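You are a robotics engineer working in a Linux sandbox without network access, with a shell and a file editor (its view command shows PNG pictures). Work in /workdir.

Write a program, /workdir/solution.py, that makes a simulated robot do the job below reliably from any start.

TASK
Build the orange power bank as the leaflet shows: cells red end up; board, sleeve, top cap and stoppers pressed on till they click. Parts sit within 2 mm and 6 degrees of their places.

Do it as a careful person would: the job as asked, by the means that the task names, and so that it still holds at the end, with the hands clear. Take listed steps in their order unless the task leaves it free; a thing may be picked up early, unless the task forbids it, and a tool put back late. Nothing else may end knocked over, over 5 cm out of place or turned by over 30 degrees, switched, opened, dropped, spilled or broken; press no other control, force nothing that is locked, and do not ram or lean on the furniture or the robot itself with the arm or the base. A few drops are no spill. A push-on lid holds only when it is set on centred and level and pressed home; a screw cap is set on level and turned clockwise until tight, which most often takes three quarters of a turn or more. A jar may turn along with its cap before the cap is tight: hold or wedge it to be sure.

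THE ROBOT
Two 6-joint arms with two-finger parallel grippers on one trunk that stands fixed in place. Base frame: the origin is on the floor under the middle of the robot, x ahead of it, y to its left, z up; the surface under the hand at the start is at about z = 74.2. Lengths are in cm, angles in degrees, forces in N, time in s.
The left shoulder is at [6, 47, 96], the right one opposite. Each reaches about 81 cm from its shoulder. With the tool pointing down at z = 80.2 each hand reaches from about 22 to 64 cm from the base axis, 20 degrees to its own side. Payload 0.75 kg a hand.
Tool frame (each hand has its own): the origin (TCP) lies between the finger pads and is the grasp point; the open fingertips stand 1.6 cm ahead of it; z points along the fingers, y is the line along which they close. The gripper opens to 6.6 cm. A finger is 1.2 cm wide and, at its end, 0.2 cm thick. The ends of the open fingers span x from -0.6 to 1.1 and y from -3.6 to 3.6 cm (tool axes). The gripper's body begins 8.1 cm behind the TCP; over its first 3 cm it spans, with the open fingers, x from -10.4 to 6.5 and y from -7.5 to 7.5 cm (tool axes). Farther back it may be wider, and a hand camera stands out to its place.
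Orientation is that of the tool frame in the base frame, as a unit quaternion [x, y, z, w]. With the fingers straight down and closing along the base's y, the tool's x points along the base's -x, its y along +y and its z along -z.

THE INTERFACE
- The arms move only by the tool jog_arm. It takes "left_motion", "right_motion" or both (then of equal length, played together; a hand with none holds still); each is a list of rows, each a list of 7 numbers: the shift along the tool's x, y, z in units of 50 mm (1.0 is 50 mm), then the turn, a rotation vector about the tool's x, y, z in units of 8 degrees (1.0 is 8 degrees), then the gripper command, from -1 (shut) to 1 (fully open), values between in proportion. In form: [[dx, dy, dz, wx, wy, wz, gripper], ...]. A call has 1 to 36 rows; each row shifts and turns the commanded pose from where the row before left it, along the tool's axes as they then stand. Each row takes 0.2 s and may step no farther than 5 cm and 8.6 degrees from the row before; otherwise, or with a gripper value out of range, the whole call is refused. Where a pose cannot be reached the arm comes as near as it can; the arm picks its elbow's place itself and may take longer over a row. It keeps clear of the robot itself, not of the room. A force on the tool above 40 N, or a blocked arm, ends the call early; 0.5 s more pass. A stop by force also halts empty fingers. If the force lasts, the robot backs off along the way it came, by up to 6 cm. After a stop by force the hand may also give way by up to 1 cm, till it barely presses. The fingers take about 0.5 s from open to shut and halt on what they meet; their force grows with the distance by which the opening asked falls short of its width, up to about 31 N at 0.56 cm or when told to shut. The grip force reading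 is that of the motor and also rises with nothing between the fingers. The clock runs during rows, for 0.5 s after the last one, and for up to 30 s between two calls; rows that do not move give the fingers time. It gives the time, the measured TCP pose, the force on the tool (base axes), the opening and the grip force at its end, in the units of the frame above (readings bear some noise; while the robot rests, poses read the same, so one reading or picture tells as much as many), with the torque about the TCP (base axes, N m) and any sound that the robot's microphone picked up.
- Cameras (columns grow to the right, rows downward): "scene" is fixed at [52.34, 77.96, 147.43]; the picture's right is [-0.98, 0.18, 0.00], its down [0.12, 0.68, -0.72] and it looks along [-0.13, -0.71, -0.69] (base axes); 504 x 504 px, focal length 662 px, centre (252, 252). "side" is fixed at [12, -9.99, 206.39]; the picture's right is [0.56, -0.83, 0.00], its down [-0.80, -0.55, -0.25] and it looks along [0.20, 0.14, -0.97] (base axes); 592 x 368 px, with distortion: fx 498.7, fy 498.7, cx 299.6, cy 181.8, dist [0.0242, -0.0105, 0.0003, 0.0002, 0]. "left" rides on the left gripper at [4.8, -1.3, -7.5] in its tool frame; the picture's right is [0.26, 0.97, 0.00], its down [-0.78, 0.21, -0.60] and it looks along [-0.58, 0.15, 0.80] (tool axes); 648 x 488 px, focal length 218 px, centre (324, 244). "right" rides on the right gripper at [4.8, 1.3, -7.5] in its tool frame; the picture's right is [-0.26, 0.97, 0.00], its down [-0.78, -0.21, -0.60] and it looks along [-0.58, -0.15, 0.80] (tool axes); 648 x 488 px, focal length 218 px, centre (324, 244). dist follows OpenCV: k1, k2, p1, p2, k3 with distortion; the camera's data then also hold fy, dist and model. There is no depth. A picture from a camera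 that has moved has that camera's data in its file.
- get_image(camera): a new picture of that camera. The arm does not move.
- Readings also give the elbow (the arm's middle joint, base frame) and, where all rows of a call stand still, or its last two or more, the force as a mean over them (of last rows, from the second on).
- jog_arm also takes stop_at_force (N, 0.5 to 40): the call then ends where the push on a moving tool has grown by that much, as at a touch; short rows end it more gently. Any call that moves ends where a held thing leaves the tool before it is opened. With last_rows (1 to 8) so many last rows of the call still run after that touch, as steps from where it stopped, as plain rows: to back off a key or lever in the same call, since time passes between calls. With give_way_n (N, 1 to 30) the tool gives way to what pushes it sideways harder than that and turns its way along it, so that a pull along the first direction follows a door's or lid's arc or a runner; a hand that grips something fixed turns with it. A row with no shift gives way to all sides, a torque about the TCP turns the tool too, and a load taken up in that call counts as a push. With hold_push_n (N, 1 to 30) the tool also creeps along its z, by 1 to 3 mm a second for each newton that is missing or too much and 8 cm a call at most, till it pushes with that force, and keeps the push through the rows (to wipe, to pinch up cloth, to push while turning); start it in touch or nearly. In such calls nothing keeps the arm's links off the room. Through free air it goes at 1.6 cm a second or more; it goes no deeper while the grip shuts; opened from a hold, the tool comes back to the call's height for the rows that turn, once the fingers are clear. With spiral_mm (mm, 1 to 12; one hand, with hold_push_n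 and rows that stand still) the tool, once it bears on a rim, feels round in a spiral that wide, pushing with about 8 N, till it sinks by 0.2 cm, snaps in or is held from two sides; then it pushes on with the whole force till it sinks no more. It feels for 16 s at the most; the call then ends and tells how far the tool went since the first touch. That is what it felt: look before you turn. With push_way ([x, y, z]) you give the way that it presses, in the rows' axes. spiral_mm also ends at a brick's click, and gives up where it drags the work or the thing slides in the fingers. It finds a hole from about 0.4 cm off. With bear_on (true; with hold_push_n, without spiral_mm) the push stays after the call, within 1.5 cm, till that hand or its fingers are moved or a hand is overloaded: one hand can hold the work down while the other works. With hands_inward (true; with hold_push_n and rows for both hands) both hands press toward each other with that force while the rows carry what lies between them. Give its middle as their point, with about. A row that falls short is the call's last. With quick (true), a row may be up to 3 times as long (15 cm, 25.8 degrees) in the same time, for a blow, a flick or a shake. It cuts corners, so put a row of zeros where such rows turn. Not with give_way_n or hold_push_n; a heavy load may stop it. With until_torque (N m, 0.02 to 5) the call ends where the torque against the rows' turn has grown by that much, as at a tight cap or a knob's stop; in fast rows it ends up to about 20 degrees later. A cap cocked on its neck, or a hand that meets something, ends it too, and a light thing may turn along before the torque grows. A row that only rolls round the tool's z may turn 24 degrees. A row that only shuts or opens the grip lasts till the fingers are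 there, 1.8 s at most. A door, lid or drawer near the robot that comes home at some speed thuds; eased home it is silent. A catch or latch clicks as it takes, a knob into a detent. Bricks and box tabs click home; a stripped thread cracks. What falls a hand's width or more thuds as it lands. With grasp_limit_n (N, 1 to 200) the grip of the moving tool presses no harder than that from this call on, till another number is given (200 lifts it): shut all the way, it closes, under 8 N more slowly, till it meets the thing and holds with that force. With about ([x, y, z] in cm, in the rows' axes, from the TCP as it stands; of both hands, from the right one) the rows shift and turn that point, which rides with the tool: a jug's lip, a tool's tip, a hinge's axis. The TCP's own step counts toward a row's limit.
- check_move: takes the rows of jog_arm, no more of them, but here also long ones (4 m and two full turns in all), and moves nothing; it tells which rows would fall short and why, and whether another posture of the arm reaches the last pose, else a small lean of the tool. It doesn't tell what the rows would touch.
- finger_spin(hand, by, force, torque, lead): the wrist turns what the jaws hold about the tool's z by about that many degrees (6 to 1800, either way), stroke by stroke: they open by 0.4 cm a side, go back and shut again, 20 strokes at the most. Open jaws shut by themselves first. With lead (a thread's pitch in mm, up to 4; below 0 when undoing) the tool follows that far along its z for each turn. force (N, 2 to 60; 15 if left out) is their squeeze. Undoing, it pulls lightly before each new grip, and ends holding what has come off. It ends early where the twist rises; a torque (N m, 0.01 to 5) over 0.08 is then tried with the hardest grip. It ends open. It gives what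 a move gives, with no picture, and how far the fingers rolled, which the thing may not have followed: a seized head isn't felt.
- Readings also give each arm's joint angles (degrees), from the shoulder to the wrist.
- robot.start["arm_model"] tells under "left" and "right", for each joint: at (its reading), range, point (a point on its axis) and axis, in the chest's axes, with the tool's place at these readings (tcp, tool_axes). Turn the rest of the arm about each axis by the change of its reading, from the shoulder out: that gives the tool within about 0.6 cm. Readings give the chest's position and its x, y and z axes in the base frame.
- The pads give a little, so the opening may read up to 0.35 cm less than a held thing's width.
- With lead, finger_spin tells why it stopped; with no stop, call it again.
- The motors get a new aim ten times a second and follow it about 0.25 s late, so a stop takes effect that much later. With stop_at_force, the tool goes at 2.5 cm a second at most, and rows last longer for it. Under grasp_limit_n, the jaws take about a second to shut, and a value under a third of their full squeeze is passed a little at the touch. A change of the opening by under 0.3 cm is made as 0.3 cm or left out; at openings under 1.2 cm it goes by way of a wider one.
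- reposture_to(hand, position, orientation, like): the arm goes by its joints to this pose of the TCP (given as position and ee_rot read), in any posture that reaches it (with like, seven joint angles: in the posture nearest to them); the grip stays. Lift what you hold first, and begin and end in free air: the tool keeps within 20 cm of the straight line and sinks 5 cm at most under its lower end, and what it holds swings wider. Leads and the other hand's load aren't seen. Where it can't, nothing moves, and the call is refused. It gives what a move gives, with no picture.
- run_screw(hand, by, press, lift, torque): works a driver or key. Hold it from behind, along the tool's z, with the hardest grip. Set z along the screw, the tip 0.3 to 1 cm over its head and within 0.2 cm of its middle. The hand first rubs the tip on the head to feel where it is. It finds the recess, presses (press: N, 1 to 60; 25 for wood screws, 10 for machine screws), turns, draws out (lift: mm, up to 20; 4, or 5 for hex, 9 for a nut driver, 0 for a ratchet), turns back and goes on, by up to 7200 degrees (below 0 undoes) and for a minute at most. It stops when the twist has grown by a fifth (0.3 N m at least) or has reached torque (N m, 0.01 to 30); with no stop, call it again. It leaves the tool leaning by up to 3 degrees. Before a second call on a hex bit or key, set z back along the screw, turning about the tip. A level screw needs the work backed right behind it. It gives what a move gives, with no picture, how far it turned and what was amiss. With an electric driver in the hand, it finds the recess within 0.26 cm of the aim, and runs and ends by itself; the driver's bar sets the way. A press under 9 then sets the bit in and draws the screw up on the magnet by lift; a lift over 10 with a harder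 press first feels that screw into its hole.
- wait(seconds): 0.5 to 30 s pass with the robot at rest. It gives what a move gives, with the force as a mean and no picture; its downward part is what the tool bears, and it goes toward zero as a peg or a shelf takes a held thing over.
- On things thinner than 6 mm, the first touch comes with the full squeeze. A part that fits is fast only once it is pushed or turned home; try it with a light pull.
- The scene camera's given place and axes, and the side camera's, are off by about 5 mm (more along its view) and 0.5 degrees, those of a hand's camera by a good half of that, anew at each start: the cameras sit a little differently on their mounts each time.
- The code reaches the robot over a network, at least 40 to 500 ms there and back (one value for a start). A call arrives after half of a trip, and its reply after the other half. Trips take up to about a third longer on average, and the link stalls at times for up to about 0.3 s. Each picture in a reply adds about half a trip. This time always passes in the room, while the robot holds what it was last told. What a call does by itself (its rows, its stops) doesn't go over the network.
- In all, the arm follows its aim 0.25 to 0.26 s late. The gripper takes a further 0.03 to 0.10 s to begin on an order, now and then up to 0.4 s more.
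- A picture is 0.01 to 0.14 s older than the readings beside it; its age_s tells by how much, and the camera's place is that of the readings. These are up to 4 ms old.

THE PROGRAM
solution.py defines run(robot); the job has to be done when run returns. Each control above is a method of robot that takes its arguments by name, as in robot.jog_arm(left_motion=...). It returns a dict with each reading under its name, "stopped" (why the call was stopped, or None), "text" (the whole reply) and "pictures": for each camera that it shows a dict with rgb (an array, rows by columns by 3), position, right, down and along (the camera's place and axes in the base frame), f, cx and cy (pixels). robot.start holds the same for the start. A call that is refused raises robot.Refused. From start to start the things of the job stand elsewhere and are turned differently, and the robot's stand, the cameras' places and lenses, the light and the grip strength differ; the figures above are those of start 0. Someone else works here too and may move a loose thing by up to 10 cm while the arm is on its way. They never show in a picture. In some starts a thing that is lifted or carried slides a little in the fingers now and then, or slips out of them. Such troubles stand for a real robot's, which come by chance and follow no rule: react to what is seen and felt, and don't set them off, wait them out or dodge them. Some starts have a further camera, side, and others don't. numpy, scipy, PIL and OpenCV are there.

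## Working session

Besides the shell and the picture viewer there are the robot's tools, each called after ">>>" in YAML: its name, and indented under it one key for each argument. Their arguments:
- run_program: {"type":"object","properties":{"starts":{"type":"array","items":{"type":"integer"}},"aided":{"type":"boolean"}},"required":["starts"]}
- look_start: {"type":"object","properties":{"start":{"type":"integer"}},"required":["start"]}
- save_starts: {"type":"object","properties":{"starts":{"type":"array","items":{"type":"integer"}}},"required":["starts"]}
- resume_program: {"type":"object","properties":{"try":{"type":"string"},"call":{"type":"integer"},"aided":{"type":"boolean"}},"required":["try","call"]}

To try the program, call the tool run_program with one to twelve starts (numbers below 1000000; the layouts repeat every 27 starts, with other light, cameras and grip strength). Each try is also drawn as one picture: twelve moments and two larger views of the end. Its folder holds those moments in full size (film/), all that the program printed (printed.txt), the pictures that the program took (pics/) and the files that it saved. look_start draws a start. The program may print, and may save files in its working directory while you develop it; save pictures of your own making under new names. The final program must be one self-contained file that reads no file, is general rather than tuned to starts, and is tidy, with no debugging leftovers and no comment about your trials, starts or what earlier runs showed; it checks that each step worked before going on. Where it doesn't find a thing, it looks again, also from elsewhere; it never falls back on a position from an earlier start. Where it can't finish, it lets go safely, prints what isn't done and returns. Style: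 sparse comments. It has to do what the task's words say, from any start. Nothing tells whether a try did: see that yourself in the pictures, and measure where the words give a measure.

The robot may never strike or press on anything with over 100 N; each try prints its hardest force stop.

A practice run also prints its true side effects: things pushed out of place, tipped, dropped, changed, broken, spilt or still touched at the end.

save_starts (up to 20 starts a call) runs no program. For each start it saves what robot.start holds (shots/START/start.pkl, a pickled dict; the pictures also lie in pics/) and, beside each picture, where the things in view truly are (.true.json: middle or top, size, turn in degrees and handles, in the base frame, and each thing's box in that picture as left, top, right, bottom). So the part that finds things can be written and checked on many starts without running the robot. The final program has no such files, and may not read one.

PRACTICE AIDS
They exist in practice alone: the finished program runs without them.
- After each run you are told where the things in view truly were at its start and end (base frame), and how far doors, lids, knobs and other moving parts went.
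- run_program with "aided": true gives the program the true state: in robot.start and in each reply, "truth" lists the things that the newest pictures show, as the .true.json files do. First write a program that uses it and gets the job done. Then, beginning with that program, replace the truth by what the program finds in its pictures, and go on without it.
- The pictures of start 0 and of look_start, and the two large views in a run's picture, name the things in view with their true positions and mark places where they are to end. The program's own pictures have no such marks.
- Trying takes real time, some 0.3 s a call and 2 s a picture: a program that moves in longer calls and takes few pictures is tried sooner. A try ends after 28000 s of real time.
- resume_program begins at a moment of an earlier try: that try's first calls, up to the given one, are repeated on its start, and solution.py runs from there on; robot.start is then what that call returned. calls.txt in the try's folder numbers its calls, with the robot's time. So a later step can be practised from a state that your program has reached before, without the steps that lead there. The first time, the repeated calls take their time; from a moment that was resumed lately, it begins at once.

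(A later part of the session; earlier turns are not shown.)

```bash
cd /workdir && ./sm 040 | cut -c1-170
```

```text
--- runs/040_start190
37:== restage carrier left 9.7 [38.45 13.66 74.2 ] -> [32.45 24.65 74.2 ] [0. 0. 1.] lean 12 skew 0
179:== restage sleeve left 13.0 [57.42 15.61 76.82] -> [41.45 12.65 74.2 ] [0. 0. 1.] lean 45 skew 0
246:== stopper 1 4.4 [53.04 5.72 74.2 ] lean 12 1.0 0.0
278: TEXT heard: snap, pop
287:== restage stopper left 20.9 [37.17 33.18 74.25] -> [38.45 9.65 74.2 ] [0. 0. 1.] lean 0 skew 30
--- runs/040_start191
38:== restage carrier left 15.4 [50.07 19.49 74.21] -> [29.9 11.75 74.2 ] [0. 0. 1.] lean 0 skew 0
127:== restage cell left 16.2 [49.36 47.21 75.1 ] -> [44.9 11.75 74.2 ] [0. 0. 1.] lean 18 skew 0
186:== restage sleeve left 15.3 [58.25 1.52 76.81] -> [46.4 10.25 74.2 ] [0. 0. 1.] lean 45 skew 0
--- runs/040_start193
40:== restage carrier right 21.7 [55.09 -2.17 74.2 ] -> [26.3 8.45 74.2 ] [0. 0. 1.] lean 24 skew 0
43:== restage carrier right 20.9 [55.09 -2.17 74.2 ] -> [26.3 8.45 74.2 ] [0. 0. 1.] lean 18 skew 0
186:== restage sleeve left 44.8 [62.19 19.06 76.8 ] -> [39.03 12.27 76.8 ] [0. 1. 0.] lean 32 skew 20
244:== restage stopper left 9.2 [59.81 9.25 74.21] -> [44.3 17.45 74.2 ] [0. 0. 1.] lean 27 skew 0
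--- runs/040_start195
38:== restage carrier left 21.1 [45.42 17.26 74.2 ] -> [56.9 40.55 74.2 ] [0. 0. 1.] lean 0 skew 0
149:== restage cell left 15.5 [60.71 43.37 75.1 ] -> [31.4 24.05 74.2 ] [0. 0. 1.] lean 18 skew 0
150: TEXT the left upper arm leant on something, up to 13 N
152: TEXT the left upper arm leant on something, up to 6 N
159:== cell 6 4.6 [31.46 24.01 74.21] lean 0 1.8 0.0
218:== restage sleeve left 36.6 [52.5 2.97 76.8 ] -> [42.63 9.87 76.8 ] [0. 1. 0.] lean 32 skew 0
226:== restage sleeve left 15.3 [42.79 9.73 76.9 ] -> [46.4 12.05 74.2 ] [0. 0. 1.] lean 32 skew 0
--- runs/040_start196
37:== restage carrier left 11.2 [33.11 33.34 74.21] -> [33.05 27.05 74.2 ] [0. 0. 1.] lean 6 skew 0
174:== restage sleeve left 13.3 [48.13 -2.49 76.79] -> [40.55 12.05 74.2 ] [0. 0. 1.] lean 45 skew 0
220:== stopper 1 3.2 [46.83 6.01 74.21] lean 6 1.0 0.0
235: TEXT heard: pop
240:== restage stopper left 42.7 [58.74 5.95 74.53] -> [53.89 38.47 74.7 ] [-1. 0. 0.] lean 30 skew -10
252:== restage stopper left 11.2 [54.04 38.39 74.78] -> [54.05 39.05 74.2 ] [0. 0. 1.] lean 38 skew 0
258: TEXT the left upper arm leant on something, up to 9 N
260: TEXT the left upper arm leant on something, up to 10 N
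266:== stopper 2 2.4 [53.84 39.09 74.27] lean 0 1.0 0.0
--- runs/040_start197
38:== restage carrier left 7.4 [50.83 8.97 74.2 ] -> [36.95 24.95 74.2 ] [0. 0. 1.] lean 6 skew 0
146:== restage frame left 7.1 [39.94 8.19 74.2 ] -> [45.95 11.45 74.2 ] [0. 0. 1.] lean 6 skew 0
186:== restage sleeve right 29.7 [56.58 -0.59 76.81] -> [45.95 5.45 74.2 ] [0. 0. 1.] lean 32 skew 0
188:== restage sleeve right 30.0 [56.58 -0.59 76.81] -> [45.95 5.45 74.2 ] [0. 0. 1.] lean 32 skew 0
--- runs/040_start199
36:== restage carrier left 20.4 [56.94 21.61 74.21] -> [53.45 27.65 74.2 ] [0. 0. 1.] lean 0 skew 0
185:== restage sleeve left 15.3 [25.31 -9.79 76.81] -> [39.95 5.15 74.2 ] [0. 0. 1.] lean 52 skew 0
--- runs/040_start202
38:== restage carrier left 10.4 [49.69 11.75 74.2 ] -> [37.1 14.6 74.2] [0. 0. 1.] lean 6 skew 0
63:== cell 2 1.4 [46.69 34.19 74.2 ] lean 0 1.8 0.0
67: TEXT stopped in row 5 (left hand): the held thing left the tool
68:!! cell 2 the cell did not come up with the hand
82:== cell 2 1.4 [37.23 21.27 74.2 ] lean 0 1.8 0.0
195:== restage sleeve left 57.8 [53.9 -0.83 76.81] -> [53.68 11.68 76.8 ] [0. 1. 0.] lean 52 skew 20
203:== restage sleeve left 53.6 [46.54 7.43 76.88] -> [53.68 11.68 76.8 ] [0. 1. 0.] lean 38 skew 10
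211:== restage sleeve right 26.1 [50.83 17.24 76.88] -> [40.1 -1.9 74.2] [0. 0. 1.] lean 52 skew 0
213:== restage sleeve left 49.7 [50.83 17.24 76.88] -> [53.68 11.68 76.8 ] [0. 1. 0.] lean 32 skew 20
221:== restage sleeve left 17.2 [52.81 16.56 76.87] -> [50.6 13.1 74.2] [0. 0. 1.] lean 45 skew 0
--- runs/040_start203
168:== restage sleeve left 15.0 [47.53 8.36 76.81] -> [40.7 3.95 74.2 ] [0. 0. 1.] lean 45 skew 0
193:== top cap 5.7 [52.45 45.84 74.2 ] lean 0 5.2 0.0
208: TEXT heard: pop
215:== stopper 1 3.4 [27.85 5.92 74.18] lean 0 1.0 0.0
--- runs/040_start206
45:== restage carrier left 19.8 [53.1 5.89 74.19] -> [55.4 38.9 74.2] [0. 0. 1.] lean 12 skew 0
156:== restage cell right 13.4 [57.84 -5.17 74.2 ] -> [26.9 1.4 74.2] [0. 0. 1.] lean 24 skew 0
158:== restage cell right 13.6 [57.84 -5.17 74.2 ] -> [26.9 1.4 74.2] [0. 0. 1.] lean 24 skew 0
166:== cell 6 4.6 [26.77 1.39 74.19] lean 6 1.8 0.0
173:!! cell 6 the stack is not where it was
192:== cell 6 4.7 [32.81 23.92 74.21] lean 6 1.8 0.0
257:!! contact frame no frame is to be found
259: TEXT the left upper arm leant on something, up to 16 N
260: TEXT the left upper arm leant on something, up to 16 N
261: TEXT the left upper arm leant on something, up to 14 N
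314:!! contact frame no frame is to be found
316: TEXT the left upper arm leant on something, up to 20 N
317: TEXT the left upper arm leant on something, up to 18 N
318: TEXT the left upper arm leant on something, up to 11 N
371:!! contact frame no frame is to be found
373: TEXT the left upper arm leant on something, up to 15 N
374: TEXT the left upper arm leant on something, up to 19 N
375: TEXT the left upper arm leant on something, up to 13 N
428:!! contact frame no frame is to be found
430: TEXT the left upper arm leant on something, up to 14 N
431: TEXT the left upper arm leant on something, up to 19 N
432: TEXT the left upper arm leant on something, up to 13 N
485:!! contact frame no frame is to be found
487: TEXT the left upper arm leant on something, up to 16 N
488: TEXT the left upper arm leant on something, up to 15 N
489: TEXT the left upper arm leant on something, up to 12 N
542:!! contact frame no frame is to be found
544: TEXT the left upper arm leant on something, up to 19 N
545: TEXT the left upper arm leant on something, up to 17 N
546: TEXT the left upper arm leant on something, up to 13 N
560:== contact frame 5.1 [31.58 34.77 75.04] lean 0 4.7 0.0
562:!! contact frame the frame is not where it was
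618:== restage frame left 124.0 [33.44 -5.7 75.3 ] -> [32.9 23.9 75.4] [-0. 0. -1.] lean 22 skew 0
622:!! contact frame the fingers missed the frame
655:== contact frame 4.9 [33.65 -5.81 74.23] lean 6 4.7 0.0
685:== restage sleeve left 13.8 [42.85 9.62 76.83] -> [41.9 11.9 74.2] [0. 0. 1.] lean 32 skew 0
732:== stopper 1 2.8 [57.84 23.61 74.32] lean 0 1.0 0.0
757: TEXT heard: pop
762:== stopper 2 2.9 [52.26 15.96 74.24] lean 0 1.8 0.0
--- runs/040_start210
42:== restage carrier left 9.6 [47.37 6.82 74.2 ] -> [39.2 13.1 74.2] [0. 0. 1.] lean 6 skew 0
164:== restage board left 10.3 [57.71 4.68 74.2 ] -> [33.2 29.6 74.2] [0. 0. 1.] lean 24 skew 0
189:== restage sleeve left 18.4 [60. 36.52 76.81] -> [30.2 35.6 74.2] [0. 0. 1.] lean 32 skew 0
264:== shove stopper left 27.8 [59.22 -1.3 74.71] [-3.75 -3.15 0. ] lean 48
551:!! stopper 2 no stopper is to be found
837:!! stopper 2 no stopper is to be found
1143:!! stopper 2 no stopper is to be found
1443:!! stopper 2 no stopper is to be found
1703:!! stopper 2 no stopper is to be found
1997:!! stopper 2 no stopper is to be found
--- runs/040_start211
37:== restage carrier left 7.6 [45.75 8.24 74.2 ] -> [40.25 35.9 74.2 ] [0. 0. 1.] lean 6 skew 0
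201:== restage frame right 39.0 [64.41 -4.19 74.46] -> [37.25 -3.1 74.2 ] [0. 0. 1.] lean 35 skew 20
241:== restage sleeve left 40.2 [55.43 8.47 76.81] -> [55.33 16.48 76.8 ] [0. 1. 0.] lean 32 skew 0
249:== restage sleeve left 15.8 [55.52 16.24 76.88] -> [52.25 13.4 74.2 ] [0. 0. 1.] lean 45 skew 0
```

```bash
cd /workdir && sed -n 255,330p runs/040_start210/log.txt | cut -c1-150; ls runs/040_start210 | grep -v "^view" | tail -30 | tr '\n' ' '
```

```text
  stack stack #92 [-0.   -0.01  0.02] [ 0.  -0.  -0.1] 0.78 132
  placed stopper #94 [-0.04 -0.03  0.17] [-1.2 -0.6 -0.3] 0.85 161
   push 6 [ 2.9 -2.2 17.1] [ 0.08 -0.06 -0.04] 0.50 False
   TEXT heard: snap
   push 12 [-0.5  0.3 20.1] [-0.01 -0.02 -0.16] 0.38 True
  pushed 0.12 [ 0.9 -1.5  0.3] True
  stack stack #95 [-0.01 -0.01  0.01] [-0.   0.1  0.3] 0.84 132
  placed stopper #95 [ 0.01 -0.06  0.  ] [ 0.  -0.  -0.6] 0.83 55
#### done 12 call 452 t 714.9
== shove stopper left 27.8 [59.22 -1.3  74.71] [-3.75 -3.15  0.  ] lean 48
  see stopper #96 [ 0.02 -0.03 -0.02] [0.  0.  0.2] 0.56 71
  shoved [0.19 0.21 0.07] [11.  -6.3 -6.6] [57.71 -2.61 74.71] -174.63135730431142
     there? stack [39.68 12.64 74.2 ] 0.87 142
     hint stopper [59.02 -1.81 74.5 ] [-1. -0.  0.] 0.47 215
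     hint stopper [58.99 -1.87 74.66] [-0.93 -0.19  0.3 ] 0.59 207
     hint stopper [57.35 -8.63 74.59] [ 0. -0.  1.] 0.33 176
     hint stopper [20.25 13.66 74.9 ] [-0.  1.  0.] 0.72 19
     hint stopper [31.63  8.1  74.8 ] [0. 0. 1.] 0.53 24
     hint stopper [54.33 -2.   74.8 ] [-0. -0.  1.] 0.09 159
     hint stopper [56.35 20.06 74.8 ] [ 0. -0.  1.] 0.25 37
     hint stopper [58.65  8.43 74.6 ] [0.11 0.   0.99] 0.42 105
     hint stopper [38.38 13.81 83.8 ] [0. 0. 1.] 0.00 0
     hint stopper [58.94 -1.97 74.8 ] [-0.  0. -1.] 0.46 226
     hint stopper [59.05 -1.98 74.34] [-0.92  0.04  0.38] 0.58 203
     hint stopper [59.02 -1.8  74.5 ] [-1. -0.  0.] 0.46 215
     hint stopper [59.23 -1.9  74.8 ] [-0.  0. -1.] 0.47 226
     hint stopper [59.21 -1.92 74.8 ] [-0.  0. -1.] 0.46 226
     hint stopper [59.02 -1.81 74.5 ] [-1. -0.  0.] 0.46 215
     hint stopper [59.13 -2.26 74.48] [-1. -0.  0.] 0.43 285
  inspect140148336643792 stopper #104 [ 0.14 -0.4  -0.18] [19.4 -7.4  9.1] 0.43 285
  inspect140148335991504 stopper #104 [ 0.14 -0.4  -0.18] [19.4 -7.4  9.1] 0.43 285
  inspect140148336642640 stopper #104 [ 0.14 -0.4  -0.18] [19.4 -7.4  9.1] 0.43 285
  inspect140148336644304 stopper #104 [ 0.14 -0.4  -0.18] [19.4 -7.4  9.1] 0.43 285
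     hint stopper [59.02 -1.81 74.5 ] [-1. -0.  0.] 0.47 215
     hint stopper [57.35 -8.63 74.59] [ 0. -0.  1.] 0.33 176
     hint stopper [20.25 13.66 74.9 ] [-0.  1.  0.] 0.72 19
     hint stopper [31.63  8.1  74.8 ] [0. 0. 1.] 0.53 24
     hint stopper [54.33 -2.   74.8 ] [-0. -0.  1.] 0.09 159
     hint stopper [56.35 20.06 74.8 ] [ 0. -0.  1.] 0.25 37
     hint stopper [58.65  8.43 74.6 ] [0.11 0.   0.99] 0.42 105
     hint stopper [58.11 22.1  74.7 ] [-1.  0.  0.] 0.42 28
     hint stopper [38.38 13.81 83.8 ] [0. 0. 1.] 0.00 0
     hint stopper [58.94 -1.97 74.8 ] [-0.  0. -1.] 0.46 226
     hint stopper [59.05 -1.98 74.34] [-0.92  0.04  0.38] 0.58 203
     hint stopper [59.02 -1.8  74.5 ] [-1. -0.  0.] 0.46 215
     hint stopper [59.23 -1.9  74.8 ] [-0.  0. -1.] 0.47 226
     hint stopper [59.21 -1.92 74.8 ] [-0.  0. -1.] 0.46 226
     hint stopper [59.02 -1.81 74.5 ] [-1. -0.  0.] 0.46 215
     there? stack [39.68 12.64 74.2 ] 0.76 1026
     hint stopper [59.14 -1.94 74.6 ] [-0. -0. -1.] 0.59 156
     hint stopper [59.03 -1.89 74.8 ] [-0. -0. -1.] 0.58 208
     hint stopper [58.09 -8.76 74.5 ] [-1.  0.  0.] 0.38 169
     hint stopper [19.18 45.74 74.64] [0.12 0.35 0.93] 0.57 71
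     hint stopper [23.97 38.28 74.7 ] [-1. -0.  0.] 0.49 221
     hint stopper [19.16 51.25 74.6 ] [0. 0. 1.] 0.48 46
     hint stopper [19.45 39.89 74.59] [-0. -0.  1.] 0.36 142
     hint stopper [19.28 47.53 74.5 ] [-1.  0.  0.] 0.54 54
     hint stopper [38.98 14.35 84.07] [ 0.   -0.03  1.  ] 0.26 232
     hint stopper [59.12 -1.95 74.61] [-0. -0. -1.] 0.55 206
     hint stopper [59.01 -1.88 74.8 ] [-0. -0. -1.] 0.58 206
     hint stopper [59.04 -1.89 74.8 ] [-0. -0. -1.] 0.58 207
     hint stopper [59.04 -1.89 74.8 ] [-0. -0. -1.] 0.58 207
     hint stopper [59.13 -1.96 74.61] [-0. -0. -1.] 0.55 206
     hint stopper [59.04 -1.89 74.8 ] [-0. -0. -1.] 0.57 207
     hint stopper [59.   -1.91 74.81] [ 0.  0. -1.] 0.42 292
  inspect140148336641104 stopper #122 [-0.04 -0.02  0.01] [-0.   0.   7.4] 0.42 292
  inspect140148336643280 stopper #122 [-0.04 -0.02  0.01] [-0.   0.   7.4] 0.42 292
  inspect140148336644304 stopper #122 [-0.04 -0.02  0.01] [-0.   0.   7.4] 0.42 292
  inspect140148336644944 stopper #122 [-0.04 -0.02  0.01] [-0.   0.   7.4] 0.42 292
     hint stopper [59.14 -1.94 74.6 ] [-0. -0. -1.] 0.59 156
     hint stopper [58.09 -8.76 74.5 ] [-1.  0.  0.] 0.38 169
     hint stopper [19.18 45.74 74.64] [0.12 0.35 0.93] 0.57 71
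     hint stopper [23.97 38.28 74.7 ] [-1. -0.  0.] 0.49 221
     hint stopper [19.16 51.25 74.6 ] [0. 0. 1.] 0.48 46
     hint stopper [19.45 39.89 74.59] [-0. -0.  1.] 0.36 142
     hint stopper [19.28 47.53 74.5 ] [-1.  0.  0.] 0.54 54
dbg_610_inspect140148336645328.jpg dbg_610_inspect140148336645584.jpg dbg_614_inspect140148336642256.jpg dbg_614_inspect140148336645200.jpg dbg_614_inspect140148336645328.jpg dbg_614_inspect140148336645456.jpg dbg_618_inspect140148336642256.jpg dbg_618_inspect140148336645328.jpg dbg_618_inspect140148336645456.jpg dbg_618_inspect140148336645840.jpg dbg_636_inspect140148336642896.jpg dbg_636_inspect140148336643536.jpg dbg_636_inspect140148336643920.jpg dbg_636_inspect140148336644944.jpg dbg_640_inspect140148336642640.jpg dbg_640_inspect140148336643664.jpg dbg_640_inspect140148336644560.jpg dbg_640_inspect140148336644944.jpg dbg_644_inspect140148336643152.jpg dbg_644_inspect140148336643664.jpg dbg_644_inspect140148336643920.jpg dbg_644_inspect140148336644944.jpg film film.png lag.txt log.txt pics printed.txt solution.py table.pkl 
```

```bash
cd /workdir && sed -n 146,156p runs/040_start195/log.txt | cut -c1-190; echo; sed -n 252,266p runs/040_start196/log.txt | cut -c1-190; echo; sed -n 1,44p runs/040_start206/log.txt | cut -c1-130; cat dev/vw.py; cat dev/harness.py
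```

```text
  stack stack #56 [ 0.04 -0.02  0.02] [ 0.   0.  -0.3] 0.56 355
  placed cell #56 [ 0.13 -0.    0.01] [-0.1 -1.1  0. ] 0.63 71
#### done 6 call 259 t 429.3
== restage cell left 15.5 [60.71 43.37 75.1 ] -> [31.4  24.05 74.2 ] [0. 0. 1.] lean 18 skew 0
   TEXT the left upper arm leant on something, up to 13 N
  see cell #57 [0.13 0.01 0.02] [-0.1 -0.   0.2] 0.73 86
   TEXT the left upper arm leant on something, up to 6 N
  grip [ 0.05 -0.01 -0.03] [-0.09  0.08  0.1 ] 1.7 33.1 bias [[-0.01 -0.17 -0.22  0.01  0.08  0.08]
 [ 0.04 -0.34 -0.38 -0.    0.02  0.06]]
  held cell #58 [-0.05 -0.08  0.15] [-1.7  0.  -1.2] 0.88 67
  put (array([31.4 , 24.05, 74.2 ]), array([0., 0., 1.]))

== restage stopper left 11.2 [54.04 38.39 74.78] -> [54.05 39.05 74.2 ] [0. 0. 1.] lean 38 skew 0
  see stopper #95 [-0.05 -0.02 -0.02] [-0.   0.1 -0.3] 0.88 65
  grip [0.15 0.17 0.17] [-0.65 -0.11  0.64] 1.62 32.8 bias [[-0.04  0.03 -0.31 -0.06  0.02  0.05]
 [ 0.46  0.39 -0.3  -0.09 -0.04  0.02]]
  put (array([54.05, 39.05, 74.2 ]), array([0., 0., 1.]))
  held stopper #96 [ 0.   -0.01 -0.01] [ 4.3 -1.1 -0. ] 0.82 42
   TEXT the left upper arm leant on something, up to 9 N
  see stopper #97 [-0.05 -0.28 -0.01] [ 0.1 -0.1  2.2] 0.95 60
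   TEXT the left upper arm leant on something, up to 10 N
     hint stopper [53.84 39.09 74.87] [-0.  0.  1.] 0.71 265
  inspect140081626369104 stopper #101 [0.07 0.3  0.08] [-0.   0.  -0.3] 0.71 265
  inspect140081626368080 stopper #101 [0.07 0.3  0.08] [-0.   0.  -0.3] 0.71 265
  inspect140081626368592 stopper #101 [0.07 0.3  0.08] [-0.   0.  -0.3] 0.71 265
  inspect140081626369232 stopper #101 [0.07 0.3  0.08] [-0.   0.  -0.3] 0.71 265
== stopper 2 2.4 [53.84 39.09 74.27] lean 0 1.0 0.0

     hint sleeve [42.58 14.06 77.15] [0.01 1.   0.01] 0.90 422
     lettering -1285 [0.01 1.   0.01]
     hint cell [57.83 -5.02 77.8 ] [ 0.01 -0.    1.  ] 0.79 481
     hint cell [37.24 31.48 77.65] [ 0.01 -0.    1.  ] 0.65 414
     hint cell [35.65 22.46 77.63] [0.01 0.   1.  ] 0.70 460
     hint cell [30.5  25.38 77.59] [ 0.01 -0.    1.  ] 0.70 441
     hint cell [30.38 41.51 77.63] [ 0.01 -0.    1.  ] 0.72 316
     hint cell [58.5  -5.79 74.94] [-0.  1. -0.] 0.20 325
     hint cell [47.67 29.25 77.75] [ 0.01 -0.    1.  ] 0.67 398
     hint carrier [53.08  6.03 75.79] [-0.    0.01  1.  ] 0.85 845
     hint cap [30.64 33.8  74.93] [-0.   -0.03  1.  ] 0.74 480
     there? sleeve [42.85  9.62 76.83] 0.90 422
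     there? cell [57.84 -5.17 74.2 ] 0.80 478
     there? cell [35.59 22.42 74.2 ] 0.68 401
     there? cell [30.45 25.34 74.2 ] 0.69 436
     there? cell [47.68 29.23 74.2 ] 0.67 398
     there? cell [30.3  41.54 74.2 ] 0.72 290
     there? cell [37.18 31.47 74.2 ] 0.67 398
     there? carrier [53.1   5.89 74.19] 0.86 845
     there? cap [30.53 33.79 74.2 ] 0.74 480
     hint frame [33.47 -5.56 74.81] [-0.   -0.01  1.  ] 0.43 1071
     hint frame [ 41.02 -14.82  74.8 ] [0.02 0.01 1.  ] 0.59 138
     hint frame [ 50.93 -14.45  74.6 ] [ 0. -0.  1.] 0.39 235
     hint frame [ 56.34 -13.01  74.61] [ 0. -0.  1.] 0.22 368
     hint frame [ 29.22 -15.19  74.6 ] [0. 0. 1.] 0.54 74
     hint frame [ 45.37 -14.83  74.79] [ 0.03 -0.01  1.  ] 0.55 138
     hint frame [43.4  35.29 75.68] [0.07 0.03 1.  ] 0.20 1055
     hint board [28.16 11.01 75.43] [-0.13 -0.07  0.99] 0.68 505
     hint stopper [36.12 -4.1  74.69] [-1. -0.  0.] 0.52 267
     hint stopper [31.05 -3.9  74.7 ] [-1. -0.  0.] 0.53 252
     hint stopper [52.26 15.92 74.82] [0. 0. 1.] 0.75 201
     hint stopper [57.7  23.53 74.79] [ 0. -0.  1.] 0.63 207
     hint stopper [52.26 15.96 74.84] [ 0. -0.  1.] 0.71 248
  inspect140386889774992 stopper #18 [0.   0.04 0.03] [ 0.1 -0.1  0.9] 0.71 248
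  inspect140386927063120 stopper #18 [0.   0.04 0.03] [ 0.1 -0.1  0.9] 0.71 248
  inspect140386927063696 stopper #18 [0.   0.04 0.03] [ 0.1 -0.1  0.9] 0.71 248
  inspect140386932243312 stopper #18 [0.   0.04 0.03] [ 0.1 -0.1  0.9] 0.71 248
     hint stopper [57.76 23.58 74.91] [0.14 0.02 0.99] 0.68 257
  inspect140386889784624 stopper #22 [0.06 0.05 0.12] [ 2.6 -7.3  0.8] 0.68 257
  inspect140386889873712 stopper #22 [0.06 0.05 0.12] [ 2.6 -7.3  0.8] 0.68 257
  inspect140387193835824 stopper #22 [0.06 0.05 0.12] [ 2.6 -7.3  0.8] 0.68 257
  inspect140386926356976 stopper #22 [0.06 0.05 0.12] [ 2.6 -7.3  0.8] 0.68 257
#### done 0 call 48 t 126.9
  site 21.6120077167267
# usage: vw.py run out cols scale items...   (item: N = raw view, Ntag = dbg picture)
import sys,glob,pickle,cv2,numpy as np
sys.path.insert(0,'/workdir')
from mont import mont
run=glob.glob('/workdir/runs/'+sys.argv[1]+'*')[0];ims=[]
for it in sys.argv[5:]:
    if it.isdigit():
        im=cv2.imdecode(pickle.load(open(f'{run}/view{int(it):03d}.pkl','rb'))['png'],1)[...,::-1].copy()
    else:
        n=''.join(c for c in it if c.isdigit());tag=it[len(n):]
        im=cv2.imread(sorted(glob.glob(f'{run}/dbg_{int(n):03d}_{tag}*'))[0])
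    cv2.putText(im,it,(3,18),0,.7,(0,255,255),2);ims.append(im)
mont(ims,'/workdir/v/'+sys.argv[2]+'.png',int(sys.argv[3]),float(sys.argv[4]))
import os; os.environ['OPENBLAS_NUM_THREADS']='1'
import sys; sys.path[:0]=['/workdir/src','/workdir/dev','/workdir']
import pickle,time,numpy as np,cv2
cv2.setNumThreads(1)
np.set_printoptions(precision=2,suppress=True,linewidth=170)
class Proxy:
    def __init__(s,robot,n=0): s.r=robot;s.n=n;s.start=robot.start;s.Refused=robot.Refused;s.truth=[];s.last=robot.start
    def __getattr__(s,name):
        if name.startswith('__') or name=='r': raise AttributeError(name)
        f=getattr(s.r,name)
        def g(**kw):
            s.n+=1;out=f(**kw);s.last=out if 't' in out else s.last
            if s.n>1900: raise SystemExit('too many calls')
            return out
        return g
    def __getstate__(s): return {'n':s.n}
```

```bash
cd /workdir && cat src/d_shapes.py src/e_vision.py
```

```text
from c_arm import *  #DEV


# ---------------------------------------------------------------- shapes of the parts

# What tells the two sides of an edge apart: weights of red, green and blue.
NONE, ANY, GREEN, LIGHT, DARK, RED, ORANGE, BLUE, PALE = range(9)
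CUES = np.array([[0, 0, 0]] * 3 + [[.6, .6, .6], [-.6, -.6, -.6], [.7, -.7, 0], [.7, 0, -.7], [-.7, 0, .7], [1, 0, 0]],
                np.float32)
UP = np.array([0.0, 0.0, 1.0])


class Solid:
    """A block with rounded upright edges."""

    def __init__(self, pose, half, radius=0.0):
        self.pose, self.half, self.radius = pose, np.array(half, float), radius

    def moved(self, T):
        return Solid(T @ self.pose, self.half, self.radius)

    def shrunk(self, by):
        return Solid(self.pose, np.maximum(self.half - by, 0.02), max(self.radius - by, 0)) if by else self

    def distance(self, points):
        p = np.abs((points - pos(self.pose)) @ self.pose[:3, :3]) - self.half
        flat = p[..., :2] + self.radius
        side = norm(np.maximum(flat, 0)) + np.minimum(flat.max(-1), 0) - self.radius
        height = p[..., 2]
        return np.hypot(np.maximum(side, 0), np.maximum(height, 0)) + np.minimum(np.maximum(side, height), 0)

    def planes(self):
        a = np.arange(16) * np.pi / 8 if self.radius else np.arange(4) * np.pi / 2
        n = np.c_[np.cos(a), np.sin(a)]
        reach = np.abs(n) @ (self.half[:2] - self.radius) + self.radius
        lids = [[0, 0, 1, -self.half[2]], [0, 0, -1, -self.half[2]]]
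        return np.vstack([np.c_[n, 0 * a, -reach], lids]) @ inv(self.pose)

    def corners(self):
        a = (np.arange(12) + 0.5) * np.pi / 6
        out = np.c_[np.cos(a), np.sin(a), 0 * a]
        ring = np.sign(out) * (self.half - self.radius) + self.radius * out
        return apply(self.pose, np.vstack([ring - self.half[2] * UP, ring + self.half[2] * UP]))

    def surface(self, step):
        """Points along its edges and round its sides."""
        ring = outline(*2 * self.half[:2], self.radius, min(step, self.half[:2].min() + 0.2))[0]
        corners = grid(*np.outer(self.half[:2] - 0.3 * self.radius, [-1, 1]), [0])
        levels = np.linspace(-self.half[2], self.half[2], int(self.half[2] / step) + 2)
        return apply(self.pose, (np.vstack([ring, corners]) + levels[:, None, None] * UP).reshape(-1, 3))


def prism(length, width, bottom, top, radius=0.0, at=(0, 0)):
    return Solid(shift(*at, (bottom + top) / 2), [length / 2, width / 2, (top - bottom) / 2], radius)


def outline(length, width, radius, step):
    """Points all round a rounded rectangle, anticlockwise, and the outward directions there."""
    points, angles = [], []
    half = np.array([length, width]) / 2 - radius
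    corners = half * [[1, 1], [-1, 1], [-1, -1], [1, -1]]
    for k in range(4):
        count = int(round(norm(corners[k] - corners[k - 1]) / step))
        for t in (np.arange(count) + 0.5) / max(count, 1):
            points.append(corners[k - 1] + t * (corners[k] - corners[k - 1]))
            angles.append(k)
        count = int(round(radius * np.pi / 2 / step))
        points += [corners[k]] * count
        angles += list(k + (np.arange(count) + 0.5) / max(count, 1))
    a = np.array(angles) * np.pi / 2
    out = np.c_[np.cos(a), np.sin(a), 0 * a]
    return np.c_[points, 0 * a] + radius * out, out


class Shape:
    """A part in its own frame, whose origin is the middle of its foot.

    Each edge sample has a place, a run, the normals of the faces to its left and right, and a
    cue for when one of those faces is seen and for when both are.
    """

    def __init__(self, name, size, colour, step=0.35):
        self.name, self.size, self.colour, self.step = name, np.array(size, float), colour, step
        self.middle = np.array([0, 0, size[2] / 2])
        self.samples = np.zeros((0, 4, 3))
        self.cues = np.zeros((0, 3), int)
        self.solids = []

    def surface(self):
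        return np.vstack([solid.surface(1.2) for solid in self.solids])

    def body(self):
        """Points all through it, counted from its middle."""
        points = grid(*(np.linspace(-half, half, int(half / 0.6) + 3) for half in self.size / 2 - 0.02)) + self.middle
        inside = np.min([solid.distance(points) for solid in self.solids], 0) < 0.1
        return points[inside] - self.middle

    def edge(self, places, along, left, right, outer, crease):
        new = np.stack(np.broadcast_arrays(places, along, left, right), -2).reshape(-1, 4, 3)
        self.samples = np.concatenate([self.samples, new])
        self.cues = np.concatenate([self.cues, np.tile([NONE, outer, crease], (len(new), 1))])

    def ring(self, length, width, radius, z, face, outer=NONE, crease=NONE, at=(0, 0)):
        points, out = outline(length, width, radius, min(self.step, (length + width) / 6))
        along = np.cross(UP, out) * norm(points - np.roll(points, 1, 0)).mean()
        way, left, right = {"top": (1, UP, out), "foot": (1, out, -UP), "mark": (1, UP, UP),
                            "under": (-1, -UP, -UP), "band": (1, out, out),
                            "inner top": (1, -out, UP), "inner foot": (1, -UP, -out)}[face]
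        self.edge(points + [*at, z], way * along, left, right, outer, crease)

    def block(self, length, width, radius, bottom, top, cue, crease=NONE, at=(0, 0), foot=True, solid=True):
        self.ring(length, width, radius, top, "top", cue, crease, at)
        if foot:
            self.ring(length, width, radius, bottom, "foot", cue, NONE, at)
        if top - bottom > 0.6 and cue != NONE:
            a = (np.arange(24) + 0.5) * np.pi / 12
            before, out, after = (np.c_[np.cos(b), np.sin(b), 0 * b] for b in (a - np.pi / 24, a, a + np.pi / 24))
            side = np.sign(out) * [length / 2 - radius, width / 2 - radius, 0] + radius * out + [*at, 0]
            count = int((top - bottom) / self.step)
            z = bottom + (np.arange(count) + 0.5) / count * (top - bottom)
            self.edge(side + z[:, None, None] * UP, UP * (top - bottom) / count, before, after, cue, NONE)
        if solid:
            self.solids.append(prism(length, width, bottom, top, radius, at))

    def box(self, length, width, bottom, top):
        """The lower and the upright edges of a sharp block that may be seen from any side."""
        self.ring(length, width, 0, bottom, "foot", ANY, ANY)
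        count = int((top - bottom) / self.step)
        z = bottom + (np.arange(count) + 0.5) / count * (top - bottom)
        for before, after in itertools.pairwise(turn(2, np.arange(5) * np.pi / 2)[:, :3, 0]):
            corner = (before + after) * [length / 2, width / 2, 0]
            self.edge(corner + z[:, None] * UP, UP * (top - bottom) / count, before, after, ANY, ANY)


HOLES = [(x, y) for y in (1.1, -1.1) for x in (-2.2, 0, 2.2)]
PORTS = [(-2.0, 0), (2.0, 0)]

CARRIER = Shape("carrier", (7.4, 5.2, 2.4), "dark")
CARRIER.block(7.4, 5.2, 0.5, 0, 0.4, DARK)
CARRIER.block(6.9, 4.7, 0.3, 0.4, 2.4, DARK, foot=False)
for hole in HOLES:
    CARRIER.ring(1.84, 1.84, 0.92, 2.4, "mark", crease=DARK, at=hole)

CELL = Shape("cell", (1.8, 1.8, 6.5), "green", 0.25)
CELL.block(1.8, 1.8, 0.9, 0.28, 6.43, GREEN, solid=False)
CELL.solids.append(prism(1.8, 1.8, 0, 6.5, 0.9))
CELL.ring(1.48, 1.48, 0.74, 6.5, "mark", crease=PALE)
CELL.ring(1.82, 1.82, 0.91, 5.8, "band", crease=RED)
CELL.ring(1.82, 1.82, 0.91, 6.3, "band", crease=GREEN)

FRAME = Shape("frame", (6.9, 4.7, 1.2), None)
FRAME.ring(6.9, 4.7, 0.3, 0.82, "top", ANY, LIGHT)
FRAME.ring(6.9, 4.7, 0.3, 0, "foot", DARK)
FRAME.solids.append(prism(6.9, 4.7, 0, 0.8, 0.3))
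for end in (-1, 1):
    FRAME.ring(5.6, 0.6, 0, 0.82, "mark", crease=DARK, at=(0, 1.9 * end))
    FRAME.block(0.4, 2.4, 0, 0.8, 1.05, ANY, ANY, (2.45 * end, 0), foot=False)
    FRAME.block(0.2, 1.7, 0, 0.8, 1.2, ANY, ANY, (3.0 * end, 0), foot=False)

BOARD = Shape("board", (5.6, 3.0, 1.6), "blue", 0.25)
BOARD.block(5.6, 3.0, 0.15, 0, 0.16, BLUE)
BOARD.block(1.2, 1.2, 0, 0.16, 0.6, NONE, foot=False)
for port in PORTS:
    BOARD.ring(0.7, 1.45, 0, 1.6, "mark", crease=LIGHT, at=port)
    BOARD.ring(0.42, 1.16, 0, 1.6, "mark", crease=DARK, at=port)
    BOARD.solids.append(prism(0.7, 1.45, 0.16, 1.6, at=port))

SLEEVE = Shape("sleeve", (7.4, 5.2, 8.7), "orange", 0.45)
SLEEVE.block(7.4, 5.2, 0.5, 0, 8.7, ORANGE, solid=False)
SLEEVE.ring(7.04, 4.84, 0.32, 8.7, "inner top", ANY)
SLEEVE.ring(7.04, 4.84, 0.32, 0, "inner foot", ANY)
for end in (-1, 1):
    SLEEVE.solids += [prism(0.18, 4.8, 0, 8.7, at=(3.61 * end, 0)), prism(7.0, 0.18, 0, 8.7, at=(0, 2.51 * end))]

CAP = Shape("cap", (7.4, 5.2, 1.0), "dark")
CAP.block(7.4, 5.2, 0.5, 0.45, 1.0, DARK)
CAP.solids.append(prism(6.9, 4.7, 0, 0.5, 0.3))
CAP.ring(1.0, 1.0, 0.5, 1.05, "mark", crease=LIGHT)
for port in PORTS:
    CAP.ring(0.55, 1.28, 0, 1.0, "mark", crease=DARK, at=port)

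STOPPER = Shape("stopper", (1.0, 1.8, 1.2), None, 0.15)
STOPPER.ring(0.92, 1.74, 0.1, 1.2, "top", ANY, ANY)
STOPPER.box(0.92, 1.74, 0.54, 1.2)
STOPPER.ring(0.45, 1.2, 0, 0.5, "foot", NONE, ANY)
STOPPER.box(0.45, 1.2, 0, 0.5)
STOPPER.solids += [prism(1.0, 1.8, 0.5, 1.2, 0.1), prism(0.45, 1.2, 0, 0.5)]

# Per step: the part, its seat on the carrier, how far above the seat it first has to fit,
# how far above it clears the stack, and whether it clicks.
Step = collections.namedtuple("Step", "name shape seat entry above clicks")
STEPS = ([Step("carrier", CARRIER, np.eye(4), 0, 0, False)]
         + [Step(f"cell {k + 1}", CELL, shift(*HOLES[hole], 0.48), 1.92, 1.92, False)
            for k, hole in enumerate((1, 0, 2, 4, 3, 5))]
         + [Step("contact frame", FRAME, shift(z=6.5), 0.5, 0.5, False),
            Step("board", BOARD, shift(z=7.5), 0.25, 0.25, True),
            Step("sleeve", SLEEVE, shift(z=0.5), 6.85, 8.7, True),
            Step("top cap", CAP, shift(z=8.7), 0.45, 0.45, True)]
         + [Step(f"stopper {k + 1}", STOPPER, shift(*port, 9.2), 0.5, 0.5, True) for k, port in enumerate(PORTS)])


class Part:
    def __init__(self, shape, pose):
        self.shape, self.pose = shape, pose
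        self.seat = self.lost_at = None
        self.checked = False
        self.moves, self.dead_ends = 0, []

    @property
    def middle(self):
        return self.pose @ shift(*self.shape.middle)

    @property
    def solids(self):
        return [solid.moved(self.pose) for solid in self.shape.solids]

    @property
    def hull(self):
        return Solid(self.middle, self.shape.size / 2)


def solids_of(parts, *but):
    return [solid for part in parts if part not in but for solid in part.solids]


def resting(shape, pose, floor=MAT_Z):
    """The pose into which the part falls on a level floor."""
    R = pose[:3, :3]
    face = (np.abs(R[2]) / shape.size).argmax()
    up = R[:, face] * np.sign(R[2, face])
    if shape is CELL and face < 2:
        up = unit(UP - R[:, 2] * R[2, 2])
    corner = -np.sign(R[2]) * shape.size / 2
    R = Rotation.from_rotvec(unit(np.cross(up, UP)) * np.arccos(min(up[2], 1))).as_matrix() @ R
    middle = apply(pose, shape.middle + corner)[0] - R @ corner
    return make_pose([*middle[:2], floor + shape.size[face] / 2], R) @ shift(*-shape.middle)


def lying(shape, lie, place, yaw, floor=MAT_Z):
    height = np.abs(lie[2, :3]) @ shape.size
    return placed(*place, floor + height / 2, yaw) @ lie @ shift(*-shape.middle)


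def nudged(pose, centre, move):
    return shift(*centre + move[:3]) @ twist(np.r_[0, 0, 0, move[3:]]) @ shift(*-centre) @ pose


def variants(shape, pose, yaws, tilts=(0,)):
    """The pose turned about the part's middle, and tipped either way, by these degrees."""
    centre = apply(pose, shape.middle)[0]
    tips = [a * axis for a in tilts for axis in (pose[:3, 0], pose[:3, 1])[:1 + (a != 0)]]
    return [nudged(nudged(pose, centre, np.r_[0, 0, 0, tip * DEG]), centre, np.r_[0, 0, 0, 0, 0, yaw * DEG])
            for yaw in yaws for tip in tips]


def merged(parts):
    """Parts that are built in as one shape, in the carrier's frame."""
    whole = Shape("stack", (7.4, 5.2, 7.0), None)
    for part in parts:
        samples = part.shape.samples @ part.seat[:3, :3].T
        samples[:, 0] += pos(part.seat)
        whole.samples = np.concatenate([whole.samples, samples])
        whole.cues = np.concatenate([whole.cues, part.shape.cues])
        whole.solids += [solid.moved(part.seat) for solid in part.shape.solids]
    return whole
from d_shapes import *  #DEV


# ---------------------------------------------------------------- pictures

# Convex pieces of one finger; y counts outward from its pad.
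FINGER = [np.array(piece) for piece in (
    [[x, y, 1.6] for x in (0, 1.0) for y in (0, 0.25)] + [[x, y, -5.9] for x in (-2.0, 1.5) for y in (0.55, 2.4)]
    + [[2.15, 0.4, -4.0], [2.0, 2.3, -4.4]],
    [[x, y, z] for x, z in ((2.2, -4.0), (2.75, -4.6), (2.75, -5.5), (2.1, -7.0), (-1.5, -7.0), (-2.0, -5.9))
     for y in (0.55, 2.4)])]


class View:
    """A picture from a hand camera, with what is needed to place it."""

    def __init__(self, arm, picture):
        self.arm, self.q, self.rgb = arm, arm.q, picture["rgb"]
        self.matrix = np.array([[picture["f"], 0, picture["cx"] - 0.5], [0, picture["f"], picture["cy"] - 0.5],
                                [0, 0, 1]])
        self.free = free_pixels(self.matrix, arm.mount, arm.opening, self.rgb.shape[:2])
        self.place()

    def place(self):
        self.tool = self.arm.true_pose(self.q)
        self.pose = self.tool @ self.arm.mount

    def moved_to(self, tool):
        view = copy.copy(self)
        view.tool, view.pose = tool, tool @ self.arm.mount
        return view

    def project(self, points):
        return project(self.matrix, self.pose, points)

    def shows(self, pixels):
        return lookup(self.free, pixels) > 0

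    @functools.lru_cache(10)
    def slope(self, blur):
        """How the colours change across two pixels, along the columns and along the rows."""
        image = cv2.GaussianBlur(self.rgb.astype(np.float32) / 255, (0, 0), blur)
        level = 2 * np.sqrt(cv2.GaussianBlur(image.mean(2), (0, 0), 4) + 0.01)[..., None] / max(blur, 1)
        return [cv2.Sobel(image, -1, k, 1 - k, ksize=1) / level for k in (1, 0)]

    def without(self, solids):
        """Which pixels show neither the fingers nor any of the solids."""
        free = np.ones_like(self.free)
        for solid in solids:
            points = solid.corners
            points = points[(points - pos(self.pose)) @ self.pose[:3, 2] > 2]
            if len(points):
                cv2.fillConvexPoly(free, cv2.convexHull(self.project(points).round().astype(np.int32)), 0)
        return self.free & cv2.erode(free, np.ones((3, 3)))

    def laid_on(self, plane, scale, size, image, free=None):
        """The image on the xy plane of a pose, where it is seen, and the map back to its pixels."""
        H = (self.matrix @ (inv(self.pose) @ plane)[:3])[:, [0, 1, 3]] * [scale, scale, 1]
        flat, seen = (cv2.warpPerspective(layer, H, size, flags=cv2.INTER_LINEAR | cv2.WARP_INVERSE_MAP)
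                      for layer in (image, self.free if free is None else free))
        depth = H[2, 0] * np.arange(size[0]) + H[2, 1] * np.arange(size[1])[:, None] + H[2, 2]
        return flat, (seen > 0) & (depth > 1), H


def project(matrix, camera, points):
    p = (points - pos(camera)) @ camera[:3, :3] @ matrix.T
    return p[..., :2] / np.maximum(p[..., 2:], 1e-3)


def lookup(image, pixels):
    """The image's values at the pixels; zero outside it."""
    flat = np.clip(np.nan_to_num(pixels), -9, 9999).reshape(-1, 2).astype(np.float32)
    padded = np.resize(flat, (len(flat) // 512 + 1, 512, 2))
    values = cv2.remap(image, padded, None, cv2.INTER_LINEAR).reshape(-1, *image.shape[2:])
    return values[:len(flat)].reshape(pixels.shape[:-1] + image.shape[2:])


def free_pixels(matrix, mount, opening, size):
    free = np.ones(size, np.uint8)
    for piece, side in itertools.product(FINGER, (1, -1)):
        corners = project(matrix, mount, (piece + [0, opening / 2, 0]) * [1, side, 1])
        cv2.fillConvexPoly(free, cv2.convexHull(np.clip(corners, -9999, 9999).astype(np.int32)), 0)
    return cv2.erode(free, np.ones((7, 7)), borderValue=0)


def hidden(points, eye, solids):
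    """Which of the points lie behind one of the solids."""
    result = np.zeros(len(points), bool)
    for solid in solids:
        outside = points @ solid.planes[:, :3].T + solid.planes[:, 3] + 0.06
        rate = (eye - points) @ solid.planes[:, :3].T
        t = -outside / np.where(np.abs(rate) < 1e-9, 1e-9, rate)
        result |= np.where(rate < 0, t, 0).max(1) < np.where(rate >= 0, t, 1).min(1)
    return result


def facing(shape, eye):
    """The cue of each edge sample as seen from a point of the part's frame, and which side is inside."""
    towards = eye[..., None, :] - shape.samples[:, 0]
    grazing = 0.03 * norm(towards) * (np.abs(shape.samples[:, 1, 2]) < 0.05)
    left, right = (np.sum(towards * shape.samples[:, k], -1) > grazing for k in (2, 3))
    return shape.cues[np.arange(len(shape.cues)), left.astype(int) + right], np.where(left, 1.0, -1.0)


def edges_in_sight(shape, pose, view, others=()):
    eye = pos(inv(pose) @ view.pose)
    cue, inside = facing(shape, eye)
    points = shape.samples[:, 0]
    index = np.flatnonzero((cue != NONE) & view.shows(view.project(apply(pose, points))))
    index = index[~hidden(points[index], eye, shape.solids)]
    sight = np.linspace(pos(view.pose), apply(pose, shape.middle)[0], 16)
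    near = [solid for solid in others
            if norm(sight - pos(solid.pose)).min() < norm(solid.half) + norm(shape.size) / 2 + 1]
    index = index[~hidden(apply(pose, points[index]), pos(view.pose), near)]
    return points[index], shape.samples[index, 1] * inside[index, None], cue[index], index


def response(change, cue):
    green = np.maximum(0.7 * (change[..., 1] - np.minimum(change[..., 0], change[..., 2])), -0.5 * change.mean(-1))
    return np.select([cue == ANY, cue == GREEN], [norm(change), green], np.einsum("...k,...k->...", change, CUES[cue]))


def measure_edges(view, points, along, cue, reach):
    """Looks across each edge for where it truly lies: its inward normal, its offset and how plain it is."""
    pixels = view.project(points)
    tangent = unit(view.project(points + 0.1 * along) - pixels)
    normal = np.stack([tangent[:, 1], -tangent[:, 0]], -1)
    step = 0.5 if reach < 4 else 1.0
    offsets = span(reach + 1 + step, step)
    line = pixels[:, None] + offsets[:, None] * normal[:, None]
    profile = lookup(view.rgb, line + np.arange(-1.5, 2)[:, None, None, None] * tangent[:, None]).mean(0) / 255
    profile = gaussian_filter1d(profile, 0.6 / step, axis=1)
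    k = int(round(1 / step))
    level = 2 * np.sqrt(gaussian_filter1d(profile.mean(2), 4 / step, axis=1) + 0.01)[:, k:-k]
    r = response(profile[:, 2 * k:] - profile[:, :-2 * k], cue[:, None]) / level * view.shows(line[:, k:-k])
    offsets = offsets[k + 1:-k - 1]
    before, here, after = r[:, :-2], r[:, 1:-1], r[:, 2:]
    merit = np.where((here >= before) & (here > after) & (here > 0.025),
                     np.sqrt(np.abs(here)) * np.exp(-0.7 * (offsets / reach) ** 2), 0)
    best = np.arange(len(r)), merit.argmax(1)
    bend = np.minimum(before[best] - 2 * here[best] + after[best], -1e-6)
    offset = offsets[best[1]] + step * np.clip((before[best] - after[best]) / (2 * bend), -0.5, 0.5)
    return normal, offset, np.where(merit[best] > 0, np.minimum(here[best] / 0.09, 1), 0)


def edge_terms(view, pose, sight, centre, slack):
    """Normal equations for a small move of a part about a centre, and how many edge samples agree."""
    points, along, cue, _ = sight
    if len(points) < 6:
        return np.zeros((6, 6)), np.zeros(6), 0, 0
    points = apply(pose, points)
    local = (points - pos(view.pose)) @ view.pose[:3, :3]
    zoom = view.matrix[0, 0] / np.maximum(local[:, 2], 1)
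    reach = np.clip(slack * np.median(zoom), 2, 24)
    along = along @ pose[:3, :3].T
    normal, offset, plain = measure_edges(view, points, along, cue, reach)
    share = np.minimum(norm(view.project(points + along) - view.project(points)) / 2.5, 1)
    slope = np.c_[normal, -np.sum(normal * local[:, :2], 1) / local[:, 2]] * zoom[:, None] @ view.pose[:3, :3].T
    J = np.c_[slope, np.cross(points - centre, slope)]
    scale = 0.6 * reach if slack else 0.7
    weight = share * plain / (1 + (offset / scale) ** 2) ** 2 / scale ** 2
    agree = np.sum(share * np.minimum(2 * plain, 1) * np.exp(-0.5 * (offset / 0.9) ** 2))
    return J.T @ (weight[:, None] * J), J.T @ (weight * offset), agree, share.sum()


Fit = collections.namedtuple("Fit", "pose support count spread")


def merit(result):
    return (result.support - 0.3) * result.count


def fit(shape, guess, views, spread, others=(), slack=0.4, pivot=None):
    """Fits a part's edges to pictures.

    Spread is how far it may be from the guess: along and about the axes of the pivot, if there is
    one, and otherwise the base axes through its middle.
    """
    pivot = shift(*apply(guess, shape.middle)[0]) if pivot is None else pivot
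    pose, middle, axes = guess, inv(guess) @ pivot, np.kron(np.eye(2), pivot[:3, :3])
    prior = axes @ np.diag(1 / np.asarray(spread, float) ** 2) @ axes.T
    for k, share in enumerate([1, 1, 0.7, 0.5, 0.3, 0.2, 0, 0, 0]):
        if k % 3 == 0:
            sights = [edges_in_sight(shape, pose, view, others) for view in views]
        centre = pos(pose @ middle)
        terms = [edge_terms(view, pose, sight, centre, share * slack) for view, sight in zip(views, sights)]
        H, g, agree, count = (sum(term[i] for term in terms) for i in range(4))
        pose = nudged(pose, centre, np.linalg.solve(H + prior, g + prior @ gap(pose @ middle, guess @ middle)))
    return Fit(pose, agree / max(count, 1), count, np.sqrt(np.diag(np.linalg.inv(H + prior))))


def likeness(view, pose, sight, shifts, step):
    """How well the edges in sight match the picture, for each shift of the part."""
    points, along, cue, _ = sight
    if len(points) < 6:
        return np.zeros(len(shifts))
    points = apply(pose, points)
    run = view.project(points + along @ pose[:3, :3].T) - view.project(points)
    zoom = view.matrix[0, 0] / max((points.mean(0) - pos(view.pose)) @ view.pose[:3, 2], 1)
    pixels = view.project(points + shifts[:, None])
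    across, down = (lookup(slope, pixels) for slope in view.slope(min(max(round(0.4 * step * zoom), 0.7), 4)))
    x, y = unit(run).T[..., None].astype(np.float32)
    r = np.maximum(response(across * y - down * x, cue) - 0.5 * norm(across * x + down * y), 0)
    return (r / (r + 0.05) * view.shows(pixels) - 0.3) @ np.minimum(norm(run) / 2.5, 1)


def scored(shape, pose, shifts, step, views, others=()):
    scores = [likeness(view, pose, edges_in_sight(shape, pose, view, others), shifts, step) for view in views]
    return sum(scores, np.zeros(len(shifts)))


def locate(shape, guesses, shifts, step, views, spread, others=(), pivot=None, tries=3):
    """Tries every guess at every shift, a step apart, and fits the likeliest ones closely."""
    scores = np.array([scored(shape, guess, shifts, step, views, others) for guess in guesses])
    starts = [shift(*shifts[scores[k].argmax()]) @ guesses[k] for k in np.argsort(-scores.max(1))[:tries]]
    return max((fit(shape, start, views, spread, others, 1.2 * step, pivot) for start in starts), key=merit)
COUNT = [0]  #DBG
def log_view(hand, view):  #DBG
    import pickle; COUNT[0] += 1  #DBG
    pickle.dump(dict(q=view.q, png=cv2.imencode(".png", view.rgb)[1], opening=hand.opening, f=view.matrix[0, 0], errors=hand.errors, side=hand.side, held=hand.held and hand.table.parts.index(hand.held), parts=[(p.shape.name, p.pose) for p in hand.table.parts]), open("view%03d.pkl" % COUNT[0], "wb"))  #DBG
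def show(view, shape, result, others, tag, before):  #DBG
    import vis; d = gap(before @ shift(*shape.middle), result.pose @ shift(*shape.middle))  #DBG
    note("  %s %s #%d" % (tag, shape.name, COUNT[0]), d[:3], np.round(d[3:] / DEG, 1), "%.2f" % result.support, int(result.count))  #DBG
    cv2.imwrite("dbg_%03d_%s.jpg" % (COUNT[0], tag), vis.draw(view, [(shape, result.pose)], others, 500))  #DBG
```

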